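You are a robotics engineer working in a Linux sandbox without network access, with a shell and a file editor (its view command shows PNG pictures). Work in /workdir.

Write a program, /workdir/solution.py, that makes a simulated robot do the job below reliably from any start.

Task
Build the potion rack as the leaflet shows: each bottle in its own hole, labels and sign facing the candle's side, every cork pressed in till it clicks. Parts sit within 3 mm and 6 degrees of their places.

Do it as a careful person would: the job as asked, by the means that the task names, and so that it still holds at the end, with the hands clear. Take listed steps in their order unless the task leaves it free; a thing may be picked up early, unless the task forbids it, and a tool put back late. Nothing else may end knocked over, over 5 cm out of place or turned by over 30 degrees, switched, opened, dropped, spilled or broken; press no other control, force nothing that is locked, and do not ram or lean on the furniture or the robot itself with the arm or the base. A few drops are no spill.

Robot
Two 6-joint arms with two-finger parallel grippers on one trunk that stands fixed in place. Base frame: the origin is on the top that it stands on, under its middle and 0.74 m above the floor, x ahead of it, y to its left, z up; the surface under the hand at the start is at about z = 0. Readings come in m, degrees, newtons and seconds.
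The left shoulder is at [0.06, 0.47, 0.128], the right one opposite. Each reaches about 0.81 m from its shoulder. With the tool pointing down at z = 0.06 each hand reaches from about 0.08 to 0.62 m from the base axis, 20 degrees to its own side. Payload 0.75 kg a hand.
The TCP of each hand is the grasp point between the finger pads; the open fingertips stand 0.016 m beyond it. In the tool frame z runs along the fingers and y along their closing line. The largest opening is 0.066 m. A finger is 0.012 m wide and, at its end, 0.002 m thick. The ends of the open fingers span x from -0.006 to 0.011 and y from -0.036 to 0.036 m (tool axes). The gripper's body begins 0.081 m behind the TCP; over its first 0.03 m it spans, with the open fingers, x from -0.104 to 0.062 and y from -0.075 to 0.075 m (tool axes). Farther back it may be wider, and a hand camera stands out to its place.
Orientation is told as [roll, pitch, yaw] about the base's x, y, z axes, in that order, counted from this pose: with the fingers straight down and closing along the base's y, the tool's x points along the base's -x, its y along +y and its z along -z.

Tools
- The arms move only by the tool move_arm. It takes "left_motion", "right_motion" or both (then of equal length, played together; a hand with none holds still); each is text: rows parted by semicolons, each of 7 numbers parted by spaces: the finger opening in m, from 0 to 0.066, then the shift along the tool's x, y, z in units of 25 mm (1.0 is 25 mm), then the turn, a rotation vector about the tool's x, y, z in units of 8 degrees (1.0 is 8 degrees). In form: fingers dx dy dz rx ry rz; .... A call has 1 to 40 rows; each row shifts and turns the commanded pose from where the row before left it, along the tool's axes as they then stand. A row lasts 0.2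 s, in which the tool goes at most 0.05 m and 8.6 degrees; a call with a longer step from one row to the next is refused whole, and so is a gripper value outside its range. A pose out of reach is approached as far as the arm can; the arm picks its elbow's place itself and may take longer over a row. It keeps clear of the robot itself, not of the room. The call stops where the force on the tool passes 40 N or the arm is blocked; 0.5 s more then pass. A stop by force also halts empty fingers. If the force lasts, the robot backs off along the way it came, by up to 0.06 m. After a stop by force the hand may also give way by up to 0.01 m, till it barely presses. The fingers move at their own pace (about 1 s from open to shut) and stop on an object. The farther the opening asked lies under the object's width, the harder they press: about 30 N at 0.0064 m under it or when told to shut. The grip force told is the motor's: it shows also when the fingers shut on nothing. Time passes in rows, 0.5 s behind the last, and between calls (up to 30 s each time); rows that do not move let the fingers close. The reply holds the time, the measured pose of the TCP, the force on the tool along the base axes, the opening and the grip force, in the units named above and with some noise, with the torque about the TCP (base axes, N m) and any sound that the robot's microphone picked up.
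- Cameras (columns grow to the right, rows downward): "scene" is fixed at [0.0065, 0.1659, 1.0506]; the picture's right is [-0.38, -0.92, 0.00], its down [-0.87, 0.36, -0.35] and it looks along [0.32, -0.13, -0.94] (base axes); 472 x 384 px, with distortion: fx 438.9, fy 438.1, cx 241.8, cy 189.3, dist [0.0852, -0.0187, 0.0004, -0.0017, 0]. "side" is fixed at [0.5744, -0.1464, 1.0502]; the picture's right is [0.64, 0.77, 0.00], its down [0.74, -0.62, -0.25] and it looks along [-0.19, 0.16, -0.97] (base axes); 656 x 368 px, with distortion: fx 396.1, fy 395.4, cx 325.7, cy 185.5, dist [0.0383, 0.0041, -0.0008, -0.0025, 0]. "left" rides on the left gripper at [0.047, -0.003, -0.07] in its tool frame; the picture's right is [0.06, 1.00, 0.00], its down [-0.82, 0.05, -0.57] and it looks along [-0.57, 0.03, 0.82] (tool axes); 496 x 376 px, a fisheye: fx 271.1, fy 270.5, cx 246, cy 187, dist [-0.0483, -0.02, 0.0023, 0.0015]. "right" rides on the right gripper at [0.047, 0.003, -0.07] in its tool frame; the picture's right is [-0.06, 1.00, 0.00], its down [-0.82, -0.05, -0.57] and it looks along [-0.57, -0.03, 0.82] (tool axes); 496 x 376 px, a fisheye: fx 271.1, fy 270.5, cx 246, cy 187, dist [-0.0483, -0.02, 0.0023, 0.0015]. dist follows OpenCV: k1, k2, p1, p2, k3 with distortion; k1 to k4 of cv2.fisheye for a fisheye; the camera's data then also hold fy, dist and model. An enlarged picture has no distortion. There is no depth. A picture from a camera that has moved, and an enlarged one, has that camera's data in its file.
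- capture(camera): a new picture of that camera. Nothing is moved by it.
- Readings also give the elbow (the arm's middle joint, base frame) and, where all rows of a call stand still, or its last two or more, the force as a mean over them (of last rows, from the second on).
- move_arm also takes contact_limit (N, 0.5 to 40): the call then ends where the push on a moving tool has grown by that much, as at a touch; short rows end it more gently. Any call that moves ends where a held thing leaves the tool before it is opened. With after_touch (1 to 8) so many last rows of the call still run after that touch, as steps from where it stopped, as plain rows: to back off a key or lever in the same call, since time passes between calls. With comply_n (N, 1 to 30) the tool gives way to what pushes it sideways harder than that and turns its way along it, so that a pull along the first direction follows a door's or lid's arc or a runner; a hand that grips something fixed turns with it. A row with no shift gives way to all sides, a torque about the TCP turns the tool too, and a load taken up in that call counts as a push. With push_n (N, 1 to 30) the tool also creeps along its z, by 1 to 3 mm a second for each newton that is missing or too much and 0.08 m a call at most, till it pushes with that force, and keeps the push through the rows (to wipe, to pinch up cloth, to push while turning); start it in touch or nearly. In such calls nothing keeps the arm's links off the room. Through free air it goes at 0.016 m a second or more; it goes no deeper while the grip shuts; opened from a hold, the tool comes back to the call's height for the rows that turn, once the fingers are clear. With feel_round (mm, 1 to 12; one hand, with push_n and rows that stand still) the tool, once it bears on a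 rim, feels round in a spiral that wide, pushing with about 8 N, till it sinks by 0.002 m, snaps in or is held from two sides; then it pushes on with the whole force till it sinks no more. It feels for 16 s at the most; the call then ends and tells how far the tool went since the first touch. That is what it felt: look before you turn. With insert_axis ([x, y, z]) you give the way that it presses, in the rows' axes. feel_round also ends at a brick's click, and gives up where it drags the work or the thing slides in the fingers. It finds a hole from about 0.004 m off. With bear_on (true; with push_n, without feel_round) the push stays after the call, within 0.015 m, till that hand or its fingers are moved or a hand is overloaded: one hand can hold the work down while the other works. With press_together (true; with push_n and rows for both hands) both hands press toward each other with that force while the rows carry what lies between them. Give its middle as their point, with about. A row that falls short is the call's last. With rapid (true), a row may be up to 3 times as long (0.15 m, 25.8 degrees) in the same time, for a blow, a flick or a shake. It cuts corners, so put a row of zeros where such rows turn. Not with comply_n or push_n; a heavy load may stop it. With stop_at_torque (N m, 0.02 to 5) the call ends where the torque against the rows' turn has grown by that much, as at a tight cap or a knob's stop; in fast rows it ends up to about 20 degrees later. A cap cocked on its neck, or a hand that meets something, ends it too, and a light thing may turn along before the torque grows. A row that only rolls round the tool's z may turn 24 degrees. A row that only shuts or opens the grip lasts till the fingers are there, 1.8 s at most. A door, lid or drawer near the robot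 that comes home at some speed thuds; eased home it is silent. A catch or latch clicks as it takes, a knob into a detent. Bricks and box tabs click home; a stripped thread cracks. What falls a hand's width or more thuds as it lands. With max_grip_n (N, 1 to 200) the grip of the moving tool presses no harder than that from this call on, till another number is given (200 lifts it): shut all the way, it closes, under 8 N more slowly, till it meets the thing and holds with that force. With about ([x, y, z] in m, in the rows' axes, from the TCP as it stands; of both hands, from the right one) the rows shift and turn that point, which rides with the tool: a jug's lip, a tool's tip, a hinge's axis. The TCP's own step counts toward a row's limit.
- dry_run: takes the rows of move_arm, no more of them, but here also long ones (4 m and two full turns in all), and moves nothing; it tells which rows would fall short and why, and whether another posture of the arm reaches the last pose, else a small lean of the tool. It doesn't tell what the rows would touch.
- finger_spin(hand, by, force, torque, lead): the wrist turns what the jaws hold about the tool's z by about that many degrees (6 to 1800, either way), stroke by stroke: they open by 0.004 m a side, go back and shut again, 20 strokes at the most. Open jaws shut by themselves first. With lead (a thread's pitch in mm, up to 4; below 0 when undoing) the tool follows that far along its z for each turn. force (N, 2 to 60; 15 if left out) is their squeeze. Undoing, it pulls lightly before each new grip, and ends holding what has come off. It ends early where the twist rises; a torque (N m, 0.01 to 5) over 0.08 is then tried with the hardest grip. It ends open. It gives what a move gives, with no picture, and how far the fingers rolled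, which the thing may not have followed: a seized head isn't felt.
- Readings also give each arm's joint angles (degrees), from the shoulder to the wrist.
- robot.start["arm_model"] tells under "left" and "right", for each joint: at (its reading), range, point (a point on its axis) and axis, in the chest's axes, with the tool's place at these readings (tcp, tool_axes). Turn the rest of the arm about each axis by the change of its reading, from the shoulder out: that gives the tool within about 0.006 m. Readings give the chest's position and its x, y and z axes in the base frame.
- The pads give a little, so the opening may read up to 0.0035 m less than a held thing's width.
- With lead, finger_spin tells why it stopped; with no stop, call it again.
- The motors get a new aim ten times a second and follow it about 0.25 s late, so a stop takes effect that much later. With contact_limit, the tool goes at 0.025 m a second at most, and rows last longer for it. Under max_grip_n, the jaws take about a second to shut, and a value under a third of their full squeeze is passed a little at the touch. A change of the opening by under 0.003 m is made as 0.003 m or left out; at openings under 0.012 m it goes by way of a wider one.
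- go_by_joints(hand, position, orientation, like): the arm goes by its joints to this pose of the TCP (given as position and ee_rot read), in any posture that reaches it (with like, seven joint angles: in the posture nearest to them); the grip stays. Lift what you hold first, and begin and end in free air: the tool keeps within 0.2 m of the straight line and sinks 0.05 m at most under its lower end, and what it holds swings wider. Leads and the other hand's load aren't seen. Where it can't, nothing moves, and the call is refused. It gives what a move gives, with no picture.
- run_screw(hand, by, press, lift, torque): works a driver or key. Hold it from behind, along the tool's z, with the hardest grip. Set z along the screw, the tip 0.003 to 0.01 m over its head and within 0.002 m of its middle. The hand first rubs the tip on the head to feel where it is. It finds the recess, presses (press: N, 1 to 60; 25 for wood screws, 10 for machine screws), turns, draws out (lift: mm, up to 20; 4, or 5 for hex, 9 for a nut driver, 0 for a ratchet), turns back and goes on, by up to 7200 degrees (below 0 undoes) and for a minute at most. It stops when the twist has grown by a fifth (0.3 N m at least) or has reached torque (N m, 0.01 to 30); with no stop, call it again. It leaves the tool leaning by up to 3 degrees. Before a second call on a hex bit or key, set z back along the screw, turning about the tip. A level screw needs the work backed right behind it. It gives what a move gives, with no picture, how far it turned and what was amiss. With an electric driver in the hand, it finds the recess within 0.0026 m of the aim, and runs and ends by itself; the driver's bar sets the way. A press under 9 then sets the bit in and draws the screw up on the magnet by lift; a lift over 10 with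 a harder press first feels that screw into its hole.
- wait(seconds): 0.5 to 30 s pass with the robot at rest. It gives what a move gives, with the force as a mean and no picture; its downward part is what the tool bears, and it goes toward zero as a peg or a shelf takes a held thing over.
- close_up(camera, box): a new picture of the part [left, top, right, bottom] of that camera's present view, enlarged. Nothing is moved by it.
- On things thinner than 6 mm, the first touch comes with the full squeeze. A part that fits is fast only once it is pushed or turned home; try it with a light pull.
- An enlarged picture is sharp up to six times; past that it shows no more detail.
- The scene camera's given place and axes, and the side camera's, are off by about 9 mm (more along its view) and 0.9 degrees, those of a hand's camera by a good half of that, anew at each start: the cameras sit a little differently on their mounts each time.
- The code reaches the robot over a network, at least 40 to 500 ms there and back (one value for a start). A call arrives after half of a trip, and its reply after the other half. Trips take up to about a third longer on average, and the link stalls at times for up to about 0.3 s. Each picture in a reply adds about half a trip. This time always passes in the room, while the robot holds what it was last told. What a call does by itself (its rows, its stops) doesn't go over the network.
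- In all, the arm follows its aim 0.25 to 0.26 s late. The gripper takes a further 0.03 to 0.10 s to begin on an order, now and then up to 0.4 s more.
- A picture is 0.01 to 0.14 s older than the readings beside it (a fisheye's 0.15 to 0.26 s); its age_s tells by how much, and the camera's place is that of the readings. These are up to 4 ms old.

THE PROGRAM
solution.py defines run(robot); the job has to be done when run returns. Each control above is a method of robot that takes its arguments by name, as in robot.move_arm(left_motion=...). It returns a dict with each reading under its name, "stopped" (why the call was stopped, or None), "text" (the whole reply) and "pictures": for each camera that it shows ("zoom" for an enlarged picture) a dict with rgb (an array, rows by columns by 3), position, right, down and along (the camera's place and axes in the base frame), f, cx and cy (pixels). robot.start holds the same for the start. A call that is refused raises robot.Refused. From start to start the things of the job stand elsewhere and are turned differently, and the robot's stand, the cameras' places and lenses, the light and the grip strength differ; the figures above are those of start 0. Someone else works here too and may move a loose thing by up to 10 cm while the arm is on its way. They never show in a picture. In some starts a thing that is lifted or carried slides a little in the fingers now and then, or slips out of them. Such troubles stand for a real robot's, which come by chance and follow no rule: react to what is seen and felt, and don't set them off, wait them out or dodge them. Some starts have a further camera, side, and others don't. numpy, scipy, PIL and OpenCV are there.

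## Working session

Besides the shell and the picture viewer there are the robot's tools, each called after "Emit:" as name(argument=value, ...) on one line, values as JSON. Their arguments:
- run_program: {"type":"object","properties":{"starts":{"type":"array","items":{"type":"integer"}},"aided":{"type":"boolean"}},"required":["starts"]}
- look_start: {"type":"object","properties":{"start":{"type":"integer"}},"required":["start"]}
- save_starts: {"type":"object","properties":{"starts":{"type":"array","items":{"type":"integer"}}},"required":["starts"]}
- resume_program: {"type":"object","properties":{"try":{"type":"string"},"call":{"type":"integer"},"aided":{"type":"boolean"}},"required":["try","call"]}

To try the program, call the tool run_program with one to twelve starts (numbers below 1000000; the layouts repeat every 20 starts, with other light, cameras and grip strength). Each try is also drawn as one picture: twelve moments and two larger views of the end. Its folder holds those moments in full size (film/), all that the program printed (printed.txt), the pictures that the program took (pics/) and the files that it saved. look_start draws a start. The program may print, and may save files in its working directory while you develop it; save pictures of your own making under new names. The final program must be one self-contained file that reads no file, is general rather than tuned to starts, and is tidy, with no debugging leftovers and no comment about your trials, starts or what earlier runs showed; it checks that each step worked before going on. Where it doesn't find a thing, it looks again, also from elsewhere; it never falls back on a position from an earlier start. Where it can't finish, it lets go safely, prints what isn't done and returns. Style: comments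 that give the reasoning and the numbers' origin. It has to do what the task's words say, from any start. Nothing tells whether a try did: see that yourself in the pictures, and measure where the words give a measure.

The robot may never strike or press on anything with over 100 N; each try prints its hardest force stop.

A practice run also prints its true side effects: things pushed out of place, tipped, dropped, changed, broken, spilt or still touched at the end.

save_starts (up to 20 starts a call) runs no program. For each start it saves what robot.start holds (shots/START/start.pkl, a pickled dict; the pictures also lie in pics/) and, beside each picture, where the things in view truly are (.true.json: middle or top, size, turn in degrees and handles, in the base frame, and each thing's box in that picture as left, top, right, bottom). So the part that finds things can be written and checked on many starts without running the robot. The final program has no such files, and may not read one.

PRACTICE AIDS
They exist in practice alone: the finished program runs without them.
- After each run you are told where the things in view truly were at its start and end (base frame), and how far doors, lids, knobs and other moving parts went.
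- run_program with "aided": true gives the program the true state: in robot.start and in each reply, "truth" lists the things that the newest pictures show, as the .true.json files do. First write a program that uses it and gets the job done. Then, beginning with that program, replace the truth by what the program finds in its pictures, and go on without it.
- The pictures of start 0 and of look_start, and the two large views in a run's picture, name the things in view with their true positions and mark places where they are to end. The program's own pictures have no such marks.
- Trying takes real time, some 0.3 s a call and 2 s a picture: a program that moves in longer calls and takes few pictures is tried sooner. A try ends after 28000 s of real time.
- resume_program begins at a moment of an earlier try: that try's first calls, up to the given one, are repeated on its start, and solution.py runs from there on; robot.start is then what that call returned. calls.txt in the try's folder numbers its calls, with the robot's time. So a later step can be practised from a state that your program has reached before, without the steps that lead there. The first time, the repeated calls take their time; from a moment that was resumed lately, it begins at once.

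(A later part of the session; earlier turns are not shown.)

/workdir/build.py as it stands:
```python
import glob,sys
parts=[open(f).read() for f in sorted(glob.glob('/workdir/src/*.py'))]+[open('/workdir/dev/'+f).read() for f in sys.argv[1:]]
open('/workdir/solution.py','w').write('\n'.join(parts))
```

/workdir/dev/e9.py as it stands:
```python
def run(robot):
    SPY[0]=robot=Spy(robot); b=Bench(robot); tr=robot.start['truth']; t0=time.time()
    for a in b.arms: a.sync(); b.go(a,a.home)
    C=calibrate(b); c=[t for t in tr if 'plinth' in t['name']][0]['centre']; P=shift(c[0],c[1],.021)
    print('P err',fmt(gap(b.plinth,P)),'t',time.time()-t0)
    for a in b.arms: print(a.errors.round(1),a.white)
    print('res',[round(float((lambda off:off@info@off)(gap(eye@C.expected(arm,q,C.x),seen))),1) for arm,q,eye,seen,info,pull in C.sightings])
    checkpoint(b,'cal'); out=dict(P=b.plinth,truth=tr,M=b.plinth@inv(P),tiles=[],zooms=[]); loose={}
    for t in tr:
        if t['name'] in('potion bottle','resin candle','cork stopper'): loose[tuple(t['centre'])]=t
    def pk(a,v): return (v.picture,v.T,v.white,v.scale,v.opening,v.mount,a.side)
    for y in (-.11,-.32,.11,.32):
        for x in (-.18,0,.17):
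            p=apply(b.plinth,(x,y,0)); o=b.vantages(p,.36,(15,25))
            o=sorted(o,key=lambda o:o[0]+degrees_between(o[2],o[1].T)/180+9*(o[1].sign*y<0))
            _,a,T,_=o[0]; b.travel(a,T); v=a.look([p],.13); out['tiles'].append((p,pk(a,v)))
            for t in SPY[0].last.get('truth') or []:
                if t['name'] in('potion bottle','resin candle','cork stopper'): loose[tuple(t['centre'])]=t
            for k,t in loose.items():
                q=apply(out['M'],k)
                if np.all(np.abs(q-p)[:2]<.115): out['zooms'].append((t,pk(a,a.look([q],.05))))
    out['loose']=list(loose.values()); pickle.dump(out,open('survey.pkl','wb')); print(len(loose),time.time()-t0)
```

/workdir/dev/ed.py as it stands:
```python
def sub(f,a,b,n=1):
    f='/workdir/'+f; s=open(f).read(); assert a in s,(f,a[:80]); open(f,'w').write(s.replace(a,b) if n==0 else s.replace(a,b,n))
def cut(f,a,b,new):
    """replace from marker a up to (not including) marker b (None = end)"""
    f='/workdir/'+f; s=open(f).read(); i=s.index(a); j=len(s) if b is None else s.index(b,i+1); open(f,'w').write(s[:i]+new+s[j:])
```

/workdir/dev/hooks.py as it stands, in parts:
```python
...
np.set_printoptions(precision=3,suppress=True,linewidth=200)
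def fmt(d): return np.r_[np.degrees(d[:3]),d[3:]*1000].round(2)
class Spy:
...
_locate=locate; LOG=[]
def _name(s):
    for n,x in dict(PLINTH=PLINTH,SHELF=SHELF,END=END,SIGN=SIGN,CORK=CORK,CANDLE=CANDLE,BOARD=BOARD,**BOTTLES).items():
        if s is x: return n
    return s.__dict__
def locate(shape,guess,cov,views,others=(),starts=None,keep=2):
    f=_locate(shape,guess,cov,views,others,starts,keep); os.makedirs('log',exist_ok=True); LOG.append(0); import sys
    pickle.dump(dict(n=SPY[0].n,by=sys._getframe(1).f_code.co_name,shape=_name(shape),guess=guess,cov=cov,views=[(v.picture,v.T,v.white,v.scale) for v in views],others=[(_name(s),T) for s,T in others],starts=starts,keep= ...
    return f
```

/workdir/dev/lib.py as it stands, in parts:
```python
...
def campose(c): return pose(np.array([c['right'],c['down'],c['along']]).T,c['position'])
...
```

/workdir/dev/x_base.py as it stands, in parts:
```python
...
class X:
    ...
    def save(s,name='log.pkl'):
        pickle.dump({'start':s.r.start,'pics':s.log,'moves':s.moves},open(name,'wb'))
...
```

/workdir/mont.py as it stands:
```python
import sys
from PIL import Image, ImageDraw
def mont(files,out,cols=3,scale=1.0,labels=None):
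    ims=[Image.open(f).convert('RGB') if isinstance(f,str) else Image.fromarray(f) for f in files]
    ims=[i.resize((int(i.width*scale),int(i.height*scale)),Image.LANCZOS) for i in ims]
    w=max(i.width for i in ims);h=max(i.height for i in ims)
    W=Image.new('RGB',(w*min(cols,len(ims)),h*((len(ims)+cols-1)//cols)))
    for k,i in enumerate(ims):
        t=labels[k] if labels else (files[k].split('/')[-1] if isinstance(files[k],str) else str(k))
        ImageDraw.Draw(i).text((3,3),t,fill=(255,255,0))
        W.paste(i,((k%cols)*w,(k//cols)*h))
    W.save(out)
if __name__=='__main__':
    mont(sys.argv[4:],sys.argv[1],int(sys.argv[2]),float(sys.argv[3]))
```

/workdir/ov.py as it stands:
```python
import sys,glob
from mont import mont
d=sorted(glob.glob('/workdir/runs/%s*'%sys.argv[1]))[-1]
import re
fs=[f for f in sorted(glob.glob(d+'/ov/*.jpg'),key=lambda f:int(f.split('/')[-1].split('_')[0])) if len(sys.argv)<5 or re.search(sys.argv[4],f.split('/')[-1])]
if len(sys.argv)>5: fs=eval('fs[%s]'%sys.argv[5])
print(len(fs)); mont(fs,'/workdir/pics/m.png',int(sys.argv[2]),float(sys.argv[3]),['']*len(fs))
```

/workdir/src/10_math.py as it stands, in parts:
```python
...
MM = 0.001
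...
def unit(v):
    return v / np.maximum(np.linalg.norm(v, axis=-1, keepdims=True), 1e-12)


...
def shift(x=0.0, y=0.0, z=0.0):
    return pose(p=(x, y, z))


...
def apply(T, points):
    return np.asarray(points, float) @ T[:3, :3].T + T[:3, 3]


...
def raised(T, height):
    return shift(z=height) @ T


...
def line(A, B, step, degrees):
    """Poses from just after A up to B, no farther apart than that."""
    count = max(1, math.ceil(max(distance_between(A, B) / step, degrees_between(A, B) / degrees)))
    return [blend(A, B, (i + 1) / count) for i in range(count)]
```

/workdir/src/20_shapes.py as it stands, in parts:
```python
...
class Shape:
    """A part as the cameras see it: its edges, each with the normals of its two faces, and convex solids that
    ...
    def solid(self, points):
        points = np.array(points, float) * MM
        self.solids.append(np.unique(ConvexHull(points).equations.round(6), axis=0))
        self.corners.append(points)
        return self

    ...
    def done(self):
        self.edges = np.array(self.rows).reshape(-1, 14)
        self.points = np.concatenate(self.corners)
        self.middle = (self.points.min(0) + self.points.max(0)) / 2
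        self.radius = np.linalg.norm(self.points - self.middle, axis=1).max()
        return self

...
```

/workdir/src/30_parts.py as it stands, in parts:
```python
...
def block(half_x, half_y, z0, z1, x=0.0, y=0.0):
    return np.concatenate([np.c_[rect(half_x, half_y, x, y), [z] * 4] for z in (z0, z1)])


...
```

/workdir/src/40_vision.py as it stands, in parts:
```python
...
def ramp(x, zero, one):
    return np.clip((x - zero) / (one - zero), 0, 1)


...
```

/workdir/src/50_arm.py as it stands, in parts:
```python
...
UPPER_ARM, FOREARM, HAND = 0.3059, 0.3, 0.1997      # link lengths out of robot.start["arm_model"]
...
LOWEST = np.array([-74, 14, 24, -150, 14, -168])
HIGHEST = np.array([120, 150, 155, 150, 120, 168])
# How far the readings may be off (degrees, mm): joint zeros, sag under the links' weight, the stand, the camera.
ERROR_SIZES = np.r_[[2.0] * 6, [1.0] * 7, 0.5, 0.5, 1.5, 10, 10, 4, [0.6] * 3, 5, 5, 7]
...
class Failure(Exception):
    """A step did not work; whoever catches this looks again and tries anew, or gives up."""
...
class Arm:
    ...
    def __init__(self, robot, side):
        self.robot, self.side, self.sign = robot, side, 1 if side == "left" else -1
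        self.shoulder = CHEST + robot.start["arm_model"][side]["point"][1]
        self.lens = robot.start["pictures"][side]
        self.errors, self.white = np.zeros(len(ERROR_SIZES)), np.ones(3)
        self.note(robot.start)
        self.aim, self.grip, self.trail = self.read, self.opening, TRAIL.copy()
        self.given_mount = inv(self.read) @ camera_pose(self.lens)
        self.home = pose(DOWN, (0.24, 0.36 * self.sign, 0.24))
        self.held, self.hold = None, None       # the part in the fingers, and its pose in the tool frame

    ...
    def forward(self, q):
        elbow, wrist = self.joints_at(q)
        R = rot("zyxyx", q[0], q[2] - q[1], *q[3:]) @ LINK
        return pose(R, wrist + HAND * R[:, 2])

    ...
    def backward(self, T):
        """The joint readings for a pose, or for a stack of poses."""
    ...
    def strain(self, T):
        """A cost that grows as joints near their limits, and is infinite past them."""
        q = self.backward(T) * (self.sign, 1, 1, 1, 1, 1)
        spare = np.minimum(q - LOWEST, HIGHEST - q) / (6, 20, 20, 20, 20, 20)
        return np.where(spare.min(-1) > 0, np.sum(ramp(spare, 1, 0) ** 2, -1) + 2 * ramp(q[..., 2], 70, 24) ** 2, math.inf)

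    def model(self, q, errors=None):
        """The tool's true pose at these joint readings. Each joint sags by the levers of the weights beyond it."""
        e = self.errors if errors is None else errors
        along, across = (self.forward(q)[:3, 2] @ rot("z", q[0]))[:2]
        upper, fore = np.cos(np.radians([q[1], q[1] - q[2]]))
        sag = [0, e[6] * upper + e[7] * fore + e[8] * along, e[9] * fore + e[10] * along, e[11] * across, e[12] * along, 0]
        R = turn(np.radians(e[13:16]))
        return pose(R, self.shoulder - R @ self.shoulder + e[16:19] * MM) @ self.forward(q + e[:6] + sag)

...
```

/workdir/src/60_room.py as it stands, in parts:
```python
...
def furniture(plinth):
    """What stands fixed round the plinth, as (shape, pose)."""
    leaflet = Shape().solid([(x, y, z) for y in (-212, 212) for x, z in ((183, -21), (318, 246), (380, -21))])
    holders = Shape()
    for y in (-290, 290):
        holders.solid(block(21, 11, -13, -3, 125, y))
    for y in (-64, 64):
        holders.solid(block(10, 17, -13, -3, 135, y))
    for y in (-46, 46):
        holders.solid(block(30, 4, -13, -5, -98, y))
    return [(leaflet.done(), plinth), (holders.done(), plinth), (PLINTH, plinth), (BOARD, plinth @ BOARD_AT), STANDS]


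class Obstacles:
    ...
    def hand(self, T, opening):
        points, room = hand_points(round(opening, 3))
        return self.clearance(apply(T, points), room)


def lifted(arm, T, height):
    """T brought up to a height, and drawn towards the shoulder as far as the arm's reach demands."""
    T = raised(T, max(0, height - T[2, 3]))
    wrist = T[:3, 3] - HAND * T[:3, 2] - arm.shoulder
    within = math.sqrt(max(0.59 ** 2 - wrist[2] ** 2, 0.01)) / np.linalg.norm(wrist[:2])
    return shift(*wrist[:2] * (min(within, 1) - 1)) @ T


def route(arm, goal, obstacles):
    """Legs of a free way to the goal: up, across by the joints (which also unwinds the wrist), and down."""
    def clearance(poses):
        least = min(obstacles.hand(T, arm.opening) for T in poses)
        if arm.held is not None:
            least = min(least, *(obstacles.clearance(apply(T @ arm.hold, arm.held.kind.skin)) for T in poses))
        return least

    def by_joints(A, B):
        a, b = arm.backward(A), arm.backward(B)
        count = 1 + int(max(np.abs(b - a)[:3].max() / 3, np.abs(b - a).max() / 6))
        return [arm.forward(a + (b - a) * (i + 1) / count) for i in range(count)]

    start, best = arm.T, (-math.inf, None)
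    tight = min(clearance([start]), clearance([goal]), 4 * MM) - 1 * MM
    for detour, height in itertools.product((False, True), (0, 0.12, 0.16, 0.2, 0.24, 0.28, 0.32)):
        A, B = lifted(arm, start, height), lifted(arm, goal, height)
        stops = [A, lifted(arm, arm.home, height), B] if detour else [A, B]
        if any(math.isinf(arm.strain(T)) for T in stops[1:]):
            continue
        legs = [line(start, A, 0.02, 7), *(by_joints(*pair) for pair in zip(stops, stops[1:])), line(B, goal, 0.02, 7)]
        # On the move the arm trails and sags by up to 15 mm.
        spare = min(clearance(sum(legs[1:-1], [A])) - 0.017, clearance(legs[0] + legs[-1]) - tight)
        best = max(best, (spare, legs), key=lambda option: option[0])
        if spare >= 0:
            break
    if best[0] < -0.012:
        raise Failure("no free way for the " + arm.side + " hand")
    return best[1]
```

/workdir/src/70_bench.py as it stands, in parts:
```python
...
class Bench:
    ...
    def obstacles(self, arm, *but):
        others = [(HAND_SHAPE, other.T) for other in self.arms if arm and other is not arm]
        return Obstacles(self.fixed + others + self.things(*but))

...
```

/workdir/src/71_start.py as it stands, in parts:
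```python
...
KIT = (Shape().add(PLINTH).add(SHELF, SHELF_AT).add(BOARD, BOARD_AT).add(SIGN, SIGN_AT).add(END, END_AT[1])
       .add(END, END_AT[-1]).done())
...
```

```bash
cd /workdir && cat runs/033*/printed.txt | cut -c1-220; python ov.py 033 7 0.37
```

```text
   cal right False 0.9 309 [ 2.35 -0.78  0.39 -3.08 -8.46 12.27]
   cal right True 1.0 177 [-0.19 -0.07 -0.07 -0.21  1.65 -2.77]
   cal right False 0.86 373 [ 0.26 -0.05  0.28 -1.67  1.39 -0.55]
   cal right True 1.0 246 [ 0.08 -0.12  0.   -0.13  0.06  0.24]
   cal right False 0.87 325 [-0.26 -0.46  0.21  1.17 -1.5  -0.56]
   cal right False 0.86 231 [-0.16  0.04 -0.11  0.32 -1.09 -0.31]
   cal right False 0.87 302 [ 0.34  0.02  0.1  -0.41  1.81  0.74]
   cal right False 0.94 447 [ 0.22  0.1   0.04 -0.85 -0.08  0.39]
   cal right False 0.83 425 [-0.02 -0.12 -0.06  0.49  0.8   0.41]
   cal right False 0.81 339 [-0.05 -0.12 -0.01 -0.36  0.16  0.62]
   cal right False 0.99 185 [ 0.05  0.15 -0.01 -0.44  0.13  0.2 ]
   cal right False 0.78 225 [ 0.04 -0.06  0.08 -0.13  0.24  0.68]
   cal right False 0.89 194 [ 0.04 -0.02 -0.03  0.12  0.43  0.02]
   cal right False 0.94 348 [ 0.09 -0.02  0.05 -0.91  0.02  0.67]
   cal left False 0.94 336 [ 0.16  0.07  2.89 12.6  -1.27 -5.54]
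   cal left True 1.0 205 [ 0.23  0.23  0.54 -1.8  -0.39  7.56]
   cal left False 0.77 321 [-0.63 -0.08 -0.37  2.36 -1.83  2.04]
   cal left True 0.99 249 [ 0.09 -0.    0.1  -0.11  0.    0.21]
   cal left False 0.86 318 [ 0.36 -0.01 -0.04  1.42  1.55 -2.57]
   cal left False 0.86 252 [ 0.08  0.12 -0.   -1.27 -0.37  1.13]
   cal left False 0.87 302 [-0.03 -0.01  0.03 -0.3  -0.92 -0.21]
   cal left False 0.93 430 [-0.27 -0.15  0.09 -0.41  0.78  0.12]
   skip (-0.04, 0.0, 0, 10, 0, 0.2)
   cal left False 0.84 340 [-0.05 -0.18  0.11 -1.31 -0.68 -0.28]
   cal left False 0.99 155 [-0.2   0.04  0.06  0.28 -1.34  0.5 ]
   cal left False 0.86 245 [ 0.15 -0.29 -0.08 -0.38 -0.61 -0.34]
   cal left False 0.88 194 [ 0.09  0.06  0.04 -0.1  -0.07 -0.9 ]
   cal left False 0.95 335 [ 0.06 -0.19 -0.07 -0.24  0.67 -0.33]
P err [ 0.    0.   -0.31 -4.56 -0.73  0.  ] t 87.83866858482361
[-0.4 -0.5  0.5 -0.1  2.  -0.8  0.   0.3  0.3 -0.1  0.2 -0.  -0.2  0.1 -0.2 -0.2  1.6  2.8  0.7  0.   0.2 -0.1 -0.  -1.   0.4] [0.961 1.03  1.052]
[ 0.1 -0.1  0.3 -1.4 -0.3  3.9 -0.   0.   0.4  0.1  0.4  0.1 -0.4 -0.3 -0.3  0.1 -0.7  0.9 -0.8 -0.2 -0.1 -0.4  2.9  0.7 -8.2] [1.02  1.029 1.019]
res [4.8, 5.5, 3.1, 3.0, 0.6, 3.1, 1.0, 1.2, 1.4, 1.8, 0.8, 0.9, 0.9, 3.5, 11.8, 12.0, 5.6, 7.4, 3.3, 1.9, 1.9, 2.9, 3.0, 1.0, 1.4, 0.9, 1.5]
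CHECKPOINT cal call 70
   [81] STOP stopped in row 24 (right hand): the arm was blocked (upper arm on something outside); the commanded pose is now the measured one
Traceback (most recent call last):
  File "solution.py", line 1457, in run
    _,a,T,_=o[0]; b.travel(a,T); v=a.look([p],.13); out['tiles'].append((p,pk(a,v)))
                  ~~~~~~~~^^^^^
  File "solution.py", line 1057, in travel
    self.go(arm, goal)
    ~~~~~~~^^^^^^^^^^^
  File "solution.py", line 1062, in go
    raise Failure(stopped)
<run_path>.Failure: stopped in row 24 (right hand): the arm was blocked (upper arm on something outside); the commanded pose is now the measured one
27
```

View /workdir/pics/m.png

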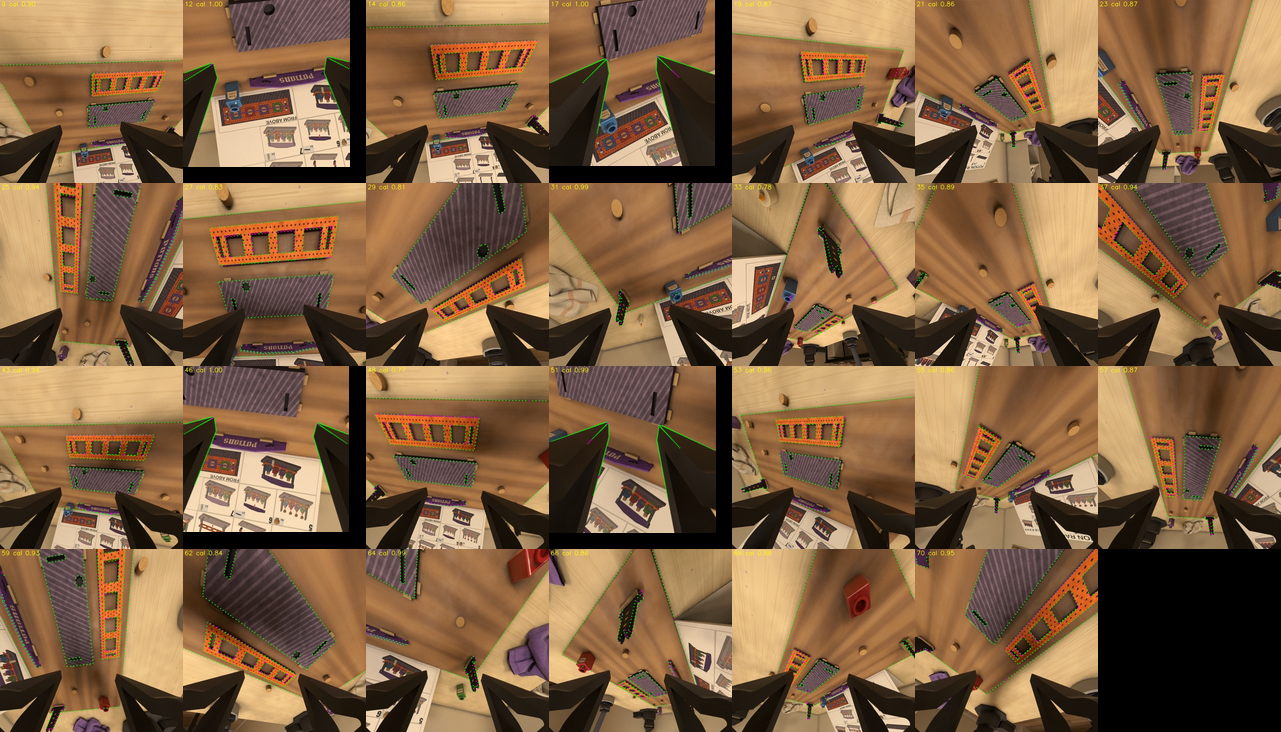

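```bash
cd /workdir && tail -3 runs/033*/calls.txt; python - <<'EOF'
from PIL import Image
im=Image.open('runs/033_start0/film.png'); print(im.size); w,h=im.size; im.crop((0,int(h*.55),w,h)).resize((1200,int(h*.45*1200/w))).save('pics/m.png')
EOF
cat > dev/e8.py <<'EOF'
def run(robot):
    print(robot.start['text'][:1100])
    for c in ('scene','side'): cv2.imwrite(c+'.png',robot.capture(camera=c)['pictures'][c]['rgb'][...,::-1])
EOF
python build.py e8.py
```

```text
79 195.9 s close_up
80 196.1 s close_up
81 201.5 s move_arm
(1280, 1000)
```

Emit:
resume_program(try="033_start0", call=81)

```text
start 0: the program ran to its end; ended at 202 s after 2 calls; force stops 0; side effects: none; picture: runs/034_start0/film.png
truly, at the start (base frame, m): rack end middle [0.46, 0.275, 0.069], turned -90.0 degrees; rack end middle [0.46, -0.305, 0.069], turned -90.0 degrees; holed shelf middle [0.237, -0.015, 0.018], turned -90.0 degrees; potion bottle middle [0.574, 0.299, 0.033], turned -45.0 degrees; potion bottle middle [0.211, -0.394, 0.033], turned -139.0 degrees; potion bottle middle [0.264, 0.26, 0.041], turned 153.0 degrees; potion bottle middle [0.486, -0.163, 0.041], turned -86.0 degrees; potions sign middle [0.47, -0.015, 0.027], turned -90.0 degrees; resin candle middle [0.563, -0.291, 0.03], turned 22.0 degrees; cork stopper middle [0.171, -0.088, 0.01], turned 13.0 degrees; cork stopper middle [0.219, -0.275, 0.018], turned 14.0 degrees; cork stopper middle [0.374, 0.2, 0.018], turned 121.0 degrees; cork stopper middle [0.305, -0.228, 0.018], turned 58.0 degrees; potion rack plinth middle [0.335, -0.015, 0.015], turned -90.0 degrees; potion project board middle [0.355, -0.015, 0.008], turned -90.0 degrees; potion leaflet middle [0.616, -0.015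, 0.133], turned -90.0 degrees
truly, at the end (base frame, m): rack end middle [0.46, 0.275, 0.069], turned -90.0 degrees; rack end middle [0.46, -0.305, 0.069], turned -90.0 degrees; holed shelf middle [0.237, -0.015, 0.018], turned -90.0 degrees; potion bottle middle [0.574, 0.299, 0.033], turned -45.0 degrees; potion bottle middle [0.211, -0.394, 0.033], turned -139.0 degrees; potion bottle middle [0.264, 0.26, 0.041], turned 153.0 degrees; potion bottle middle [0.486, -0.163, 0.041], turned -86.0 degrees; potions sign middle [0.47, -0.015, 0.027], turned -90.0 degrees; resin candle middle [0.563, -0.291, 0.03], turned 22.0 degrees; cork stopper middle [0.171, -0.088, 0.01], turned 13.0 degrees; cork stopper middle [0.219, -0.275, 0.018], turned 14.0 degrees; cork stopper middle [0.374, 0.2, 0.018], turned 121.0 degrees; cork stopper middle [0.305, -0.228, 0.018], turned 58.0 degrees; purple t-shirt middle [0.333, 0.479, 0.032], its own corners (two of the hem, then the upper outer ends) [[0.254, 0.475, 0.001], [0.326, 0.483, 0.001], [0.382, 0.381, 0.001], [0.278, 0.556, 0.001]], the middle of its top edge [0.417, 0.457, 0.005], 20% lying open; cotton napkin middle [0.354, -0.488, 0.023], its own corners [[0.36, -0.498, 0.001], [0.314, -0.585, 0.001], [0.379, -0.514, 0.001], [0.401, -0.366, 0.001]], 21% lying open; potion rack plinth middle [0.335, -0.015, 0.015], turned -90.0 degrees
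clock: 201.5
left_position: [0.2413, 0.3617, 0.2436]
left_ee_rot: [0.8, -1.1, 3.9]
left_contact_force: [-0.9, 1.4, -0.5]
left_wrist_torque: [-0.06, -0.01, 0.0]
left_opening: 0.066
left_gripper_force: 0.0
left_joint angles: [32.0, -28.3, 0.0, 114.0, -1.2, 93.9, 35.8]
left_elbow: [-0.016, 0.5169, 0.4201]
right_position: [0.1067, -0.2884, 0.2993]
right_ee_rot: [3.3, 14.1, -25.9]
right_contact_force: [-0.2, 0.0, -2.7]
right_wrist_torque: [-0.13, 0.06, 0.08]
right_opening: 0.066
right_gripper_force: 0.0
right_joint angles: [60.3, -33.5, 0.0, 107.7, 14.7, 103.0, 90.1]
right_elbow: [0.0023, -0.5711, 0.4109]
right joints allow a turn about the tool's z of: [80.0, -260.0]
the right upper arm leant on something, up to 35 N
chest position: [-0.0, -0.0001, 0.1283]
chest axes: [[1.0, 0.0, 0.0], [0.0, 1.0, -0.0001], [0.0, 0.0001, 1.0]]
hardest press of base, trunk or arm so far: 31 N
stops so far: 1
stopped in row 24 (right hand): the arm was blocked (upper arm on something outside); the commanded pose is now the measured one
```

```bash
cd /workdir && python mont.py pics/m.png 2 1 runs/034*/scene.png runs/034*/side.png
```

```text
(no output)
```

View /workdir/pics/m.png

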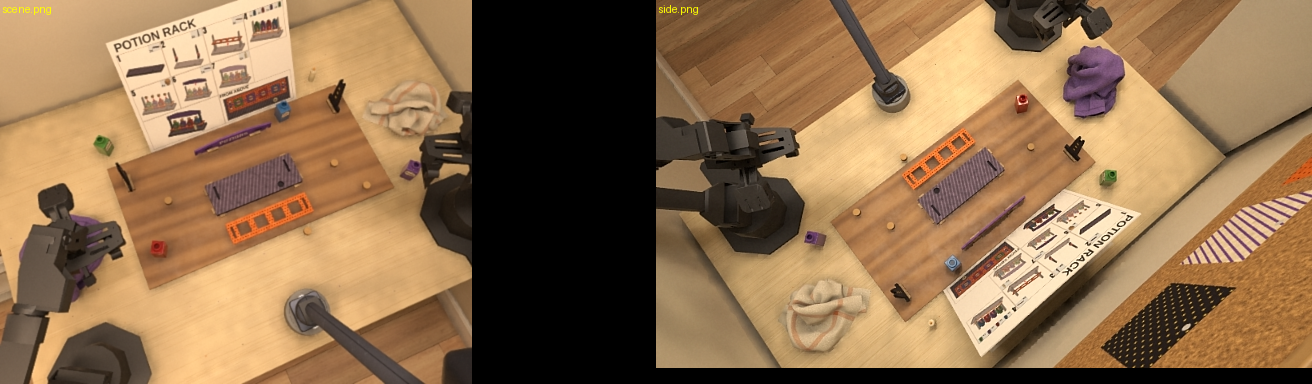

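```bash
cd /workdir/dev && python - <<'EOF'
from lib import *
d=json.load(open('/workdir/start0/pics/000_side.json')); K=np.array([[d['f'],0,d['cx']],[0,d['fy'],d['cy']],[0,0,1.]])
for p in [(26,218),(70,290),(122,363),(568,157),(500,200),(300,355),(510,80),(90,150)]:
    r=campose(d)[:3,:3]@np.r_[cv2.undistortPoints(np.array([[p]],float),K,np.array(d['dist']))[0,0],1]; print(p,d['position']-r*d['position'][2]/r[2])
from ed import *
cut('src/50_arm.py','        q = self.backward(T) * (self.sign','    def model(','''        q = self.backward(T) * (self.sign, 1, 1, 1, 1, 1)
        outward = UPPER_ARM * np.cos(np.radians(q[..., 1:2])) * np.sin(np.radians(q[..., :1]))
        spare = np.concatenate([np.minimum(q - LOWEST, HIGHEST - q) / (6, 20, 20, 20, 20, 20),
                                (ELBOW_ROOM - outward) / 0.03], -1)
        return np.where(spare.min(-1) > 0, np.sum(ramp(spare, 1, 0) ** 2, -1) + 2 * ramp(q[..., 2], 70, 24) ** 2, math.inf)

''')
sub('src/50_arm.py','''# How far the readings may be off''','''ELBOW_ROOM = 0.07       # an elbow 0.1 m outside its shoulder would touch the wall beside the table
# How far the readings may be off''')
sub('src/50_arm.py','(0.24, 0.36 * self.sign, 0.24)','(0.28, 0.37 * self.sign, 0.24)')
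cut('src/60_room.py','def lifted(',None,'''def lifted(arm, T, height):
    """T brought up to a height, and moved towards or away from the shoulder as far as the arm's limits demand."""
    T = raised(T, max(0, height - T[2, 3]))
    outward = unit((T[:3, 3] - HAND * T[:3, 2] - arm.shoulder) * (1, 1, 0))
    steps = np.arange(-0.15, 0.151, 0.01)
    options = np.array([shift(*outward * step) @ T for step in steps])
    return options[np.argmin(arm.strain(options) + 40 * np.abs(steps))] if height else T


def route(arm, goal, obstacles):
    """Legs of a free way to the goal: up, across by the joints (which also unwinds the wrist), and down."""
    def clearance(poses):
        least = min(obstacles.hand(T, arm.opening) for T in poses)
        if arm.held is not None:
            least = min(least, *(obstacles.clearance(apply(T @ arm.hold, arm.held.kind.skin)) for T in poses))
        return least

    def by_joints(A, B):
        a, b = arm.backward(A), arm.backward(B)
        count = 1 + int(max(np.abs(b - a)[:3].max() / 3, np.abs(b - a).max() / 6))
        return [arm.forward(a + (b - a) * (i + 1) / count) for i in range(count)]

    start, best = arm.T, (-math.inf, None)
    tight = min(clearance([start]), clearance([goal]), 4 * MM) - 1 * MM
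    for detour, height in itertools.product((False, True), (0, 0.12, 0.16, 0.2, 0.24, 0.28, 0.32)):
        A, B = lifted(arm, start, height), lifted(arm, goal, height)
        stops = [A, lifted(arm, arm.home, height), B] if detour else [A, B]
        legs = [line(start, A, 0.02, 7), *(by_joints(*pair) for pair in zip(stops, stops[1:])), line(B, goal, 0.02, 7)]
        allowed = np.isfinite(arm.strain(np.array(sum(legs, []))))
        if not allowed[allowed.argmax():].all():        # it may begin outside the limits, but not leave them
            continue
        # On the move the arm trails and sags by up to 15 mm.
        spare = min(clearance(sum(legs[1:-1], [A])) - 0.017, clearance(legs[0] + legs[-1]) - tight)
        best = max(best, (spare, legs), key=lambda option: option[0])
        if spare >= 0:
            break
    if best[0] < -0.012:
        raise Failure("no free way for the " + arm.side + " hand")
    return best[1]
''')
sub('src/60_room.py','''    return [(leaflet.done(), plinth), (holders.done(), plinth), ''','''    walls = Shape().solid(block(500, 50, -21, 900, 0, -655)).solid(block(50, 700, -21, 900, 450, 0))
    return [(leaflet.done(), plinth), (holders.done(), plinth), (walls.done(), plinth), ''')
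s=open('hooks.py').read()
s+='''
def profiled(f):
    def run(robot):
        import cProfile,pstats; p=cProfile.Profile()
        try: p.runcall(f,robot)
        finally: pstats.Stats(p,stream=open('prof.txt','w')).sort_stats('cumtime').print_stats(45)
    return run
'''
open('hooks.py','w').write(s)
EOF
echo 'run=profiled(run)' >> e9.py; cd .. && python build.py hooks.py e9.py
```

```text
(26, 218) [-0.0658 -0.6299  0.    ]
(70, 290) [ 0.1651 -0.6402  0.    ]
(122, 363) [ 0.3933 -0.6345  0.    ]
(568, 157) [0.7368 0.5897 0.    ]
(500, 200) [0.7027 0.3601 0.    ]
(300, 355) [ 0.6581 -0.2983  0.    ]
(510, 80) [0.4714 0.6404 0.    ]
(90, 150) [-0.1244 -0.4057  0.    ]
```

Emit:
run_program(starts=[0], aided=true)

```text
start 0: the program crashed; ended at 213 s after 92 calls; force stops 0; side effects: none; picture: runs/035_start0/film.png
truly, at the start (base frame, m): rack end middle [0.46, 0.275, 0.069], turned -90.0 degrees; rack end middle [0.46, -0.305, 0.069], turned -90.0 degrees; holed shelf middle [0.237, -0.015, 0.018], turned -90.0 degrees; potion bottle middle [0.574, 0.299, 0.033], turned -45.0 degrees; potion bottle middle [0.211, -0.394, 0.033], turned -139.0 degrees; potion bottle middle [0.264, 0.26, 0.041], turned 153.0 degrees; potion bottle middle [0.486, -0.163, 0.041], turned -86.0 degrees; potions sign middle [0.47, -0.015, 0.027], turned -90.0 degrees; resin candle middle [0.563, -0.291, 0.03], turned 22.0 degrees; cork stopper middle [0.171, -0.088, 0.01], turned 13.0 degrees; cork stopper middle [0.219, -0.275, 0.018], turned 14.0 degrees; cork stopper middle [0.374, 0.2, 0.018], turned 121.0 degrees; cork stopper middle [0.305, -0.228, 0.018], turned 58.0 degrees; potion rack plinth middle [0.335, -0.015, 0.015], turned -90.0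 degrees; potion project board middle [0.355, -0.015, 0.008], turned -90.0 degrees; potion leaflet middle [0.616, -0.015, 0.133], turned -90.0 degrees
truly, at the end (base frame, m): rack end middle [0.46, 0.275, 0.069], turned -90.0 degrees; rack end middle [0.46, -0.305, 0.069], turned -90.0 degrees; holed shelf middle [0.237, -0.015, 0.018], turned -90.0 degrees; potion bottle middle [0.574, 0.299, 0.033], turned -45.0 degrees; potion bottle middle [0.211, -0.394, 0.033], turned -139.0 degrees; potion bottle middle [0.264, 0.26, 0.041], turned 153.0 degrees; potion bottle middle [0.486, -0.163, 0.041], turned -86.0 degrees; potions sign middle [0.47, -0.015, 0.027], turned -90.0 degrees; resin candle middle [0.563, -0.291, 0.03], turned 22.0 degrees; cork stopper middle [0.171, -0.088, 0.01], turned 13.0 degrees; cork stopper middle [0.219, -0.275, 0.018], turned 14.0 degrees; cork stopper middle [0.374, 0.2, 0.018], turned 121.0 degrees; cork stopper middle [0.305, -0.228, 0.018], turned 58.0 degrees; cotton napkin middle [0.354, -0.488, 0.023], its own corners [[0.36, -0.498, 0.001], [0.314, -0.585, 0.001], [0.379, -0.514, 0.001], [0.401, -0.366, 0.001]], 21% lying open; potion rack plinth middle [0.335, -0.015, 0.015], turned -90.0 degrees; potion project board middle [0.355, -0.015, 0.008], turned -90.0 degrees
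  cal right False 0.94 447 [ 0.26  0.13  0.01 -0.77 -0.08 -0.14]
   cal right False 0.81 428 [-0.   -0.11 -0.01  0.43  0.68  0.07]
   cal right False 0.82 336 [-0.   -0.15 -0.01 -0.37  0.38  0.69]
   cal right False 0.98 183 [ 0.03  0.13 -0.01 -0.63  0.12  0.44]
   cal right False 0.86 244 [ 0.14  0.09 -0.12 -0.11  1.37  0.12]
   skip (-0.07, 0.17, -60, -25, 0, 0.25)
   cal right False 0.92 343 [ 0.12 -0.08  0.05 -0.46  0.31  0.51]
   cal left False 0.92 333 [ 0.17  0.08  2.9  12.26 -2.11 -5.59]
   cal left True 1.0 207 [ 0.25  0.24  0.55 -1.79 -0.29  7.57]
   cal left False 0.82 346 [-0.65 -0.17 -0.22  2.88 -1.57  1.52]
   cal left True 0.99 250 [ 0.07  0.04  0.07 -0.12 -0.02  0.21]
   cal left False 0.87 318 [ 0.46  0.07 -0.01  1.03  2.29 -3.06]
   cal left False 0.84 243 [-0.17 -0.19  0.19 -0.66 -2.52  3.56]
   cal left False 0.87 302 [-0.02 -0.01  0.02 -0.42 -1.02  0.09]
   cal left False 0.94 431 [-0.36 -0.11  0.05 -0.54  0.49  0.68]
   skip (-0.04, 0.0, 0, 10, 0, 0.2)
   cal left False 0.84 338 [ 0.01 -0.19  0.11 -1.31 -0.32  0.01]
   cal left False 0.97 159 [-0.16  0.03  0.03  0.38 -1.04  0.4 ]
   cal left False 0.85 246 [ 0.16 -0.28 -0.08 -0.49 -0.41 -0.27]
   cal left False 0.88 192 [ 0.05  0.04  0.04  0.08 -0.1  -0.3 ]
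   cal left False 0.94 330 [-0.02 -0.2  -0.1  -0.31  0.5   0.38]
P err [ 0.    0.   -0.31 -4.4  -0.35  0.  ] t 55.59821176528931
[-0.4 -0.4  0.2 -0.   2.1 -0.8  0.2  0.1  0.5 -0.2  0.7 -0.  -0.5 -0.1 -0.2 -0.2  1.5  2.   0.6 -0.   0.2 -0.1 -0.  -1.   0.3] [0.95  1.018 1.033]
[ 0.1 -0.4  0.3 -1.4 -0.4  3.9 -0.   0.1  0.4  0.1  0.4  0.1 -0.4 -0.4 -0.3  0.1 -0.6  1.6 -0.2 -0.1 -0.1 -0.4  2.9  0.8 -8.2] [1.024 1.041 1.031]
res [4.0, 6.2, 2.5, 3.2, 1.6, 1.1, 1.0, 0.7, 0.7, 1.7, 1.3, 1.1, 11.3, 12.4, 3.4, 7.3, 3.6, 8.0, 1.5, 1.4, 1.5, 1.4, 1.4, 0.5, 1.9]
CHECKPOINT cal call 66
Traceback (most recent call last):
  File "solution.py", line 1451, in run
    try: p.runcall(f,robot)
         ~~~~~~~~~^^^^^^^^^
  File "solution.py", line 1470, in run
    _,a,T,_=o[0]; b.travel(a,T); v=a.look([p],.13); out['tiles'].append((p,pk(a,v)))
            ~^^^
IndexError: list index out of range
```

```bash
cd /workdir && cut -c1-130 runs/035*/prof.txt | sed -n 1,50p | awk '{print $1,$2,$4,$6,$7}' | sed 's#/usr.*/##'
```

```text
8204776 function (8201259 calls) in
    
Ordered by: time  
List reduced 567 45 due
    
ncalls tottime cumtime filename:lineno(function) 
1 0.002 71.326 solution.py:1455(run) 
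92 0.002 62.819 solution.py:1375(call) 
477 62.429 62.429 {built-in method
1 0.003 53.369 solution.py:1121(calibrate) 
44 0.007 42.480 solution.py:634(play) 
36 0.001 40.403 solution.py:1065(go) 
36 0.001 40.019 solution.py:684(follow) 
36 0.009 39.695 solution.py:660(drive) 
31 0.000 38.582 solution.py:1058(travel) 
45 0.002 20.284 solution.py:757(look) 
2 0.003 8.758 solution.py:1102(find_kit) 
25 0.001 6.974 solution.py:811(sight) 
675 0.083 4.270 solution.py:804(slopes) 
25 0.012 4.265 solution.py:825(solve) 
8 0.000 2.825 solution.py:743(fingers) 
20275 0.068 2.746 solution.py:799(expected) 
25 0.002 2.446 solution.py:1443(locate) 
25 0.004 2.411 solution.py:507(locate) 
18564 0.212 1.860 solution.py:610(model) 
21818 0.067 1.728 solution.py:63(gap) 
22643 0.362 1.505 solution.py:32(rotvec) 
65 0.035 1.481 solution.py:477(__init__) 
38508 0.147 1.473 solution.py:580(forward) 
135063 0.889 1.216 solution.py:18(rot) 
404 0.171 1.166 solution.py:437(evidence) 
155385 1.070 1.070 {method 'reduce'
429 0.064 0.891 solution.py:396(__init__) 
49 0.055 0.785 solution.py:461(slide) 
710 0.001 0.762 solution.py:482(<genexpr>) 
38508 0.119 0.679 solution.py:585(joints_at) 
1188 0.252 0.626 solution.py:184(hides) 
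710 0.000 0.588 solution.py:486(<genexpr>) 
355 0.010 0.588 solution.py:500(match) 
4200 0.063 0.464 solution.py:451(<genexpr>) 
21275 0.044 0.455 solution.py:619(mount) 
38623 0.097 0.412 solution.py:58(nudge) 
2 0.000 0.404 solution.py:654(sync) 
16096 0.030 0.404 solution.py:793(plinth) 
```

```bash
cd /workdir/dev && python - <<'EOF'
from ed import *
sub('dev/hooks.py','def fmt(d)','''import builtins
_LOGF=open('log.txt','w')
def print(*a,**k): builtins.print(*a,**k,file=_LOGF,flush=True)
def say(*a): builtins.print(*a); print(*a)
def fmt(d)''')
sub('dev/hooks.py','''    f=_locate(shape,guess,cov,views,others,starts,keep); os.makedirs''','''    f=_locate(shape,guess,cov,views,others,starts,keep)
    if not isinstance(_name(shape),str) and len(shape.edges)>2000 or shape is KIT: return f
    os.makedirs''')
sub('dev/hooks.py','starts=None,keep=2','starts=None,keep=3')
sub('dev/e9.py','for x in (-.18,0,.17):','for x in ((-.17,0,.14) if abs(y)<.2 else (-.15,.03,.2)):')
sub('dev/e9.py',"print('P err'","say('P err'")
sub('dev/e9.py',"run=profiled(run)","")
sub('dev/e9.py',"print(len(loose)","say(len(loose)")
sub('dev/e9.py',"            _,a,T,_=o[0]","            if not o: say('no vantage',x,y); continue\n            _,a,T,_=o[0]")
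EOF
cd .. && python build.py hooks.py e9.py
```

```text
(no output)
```

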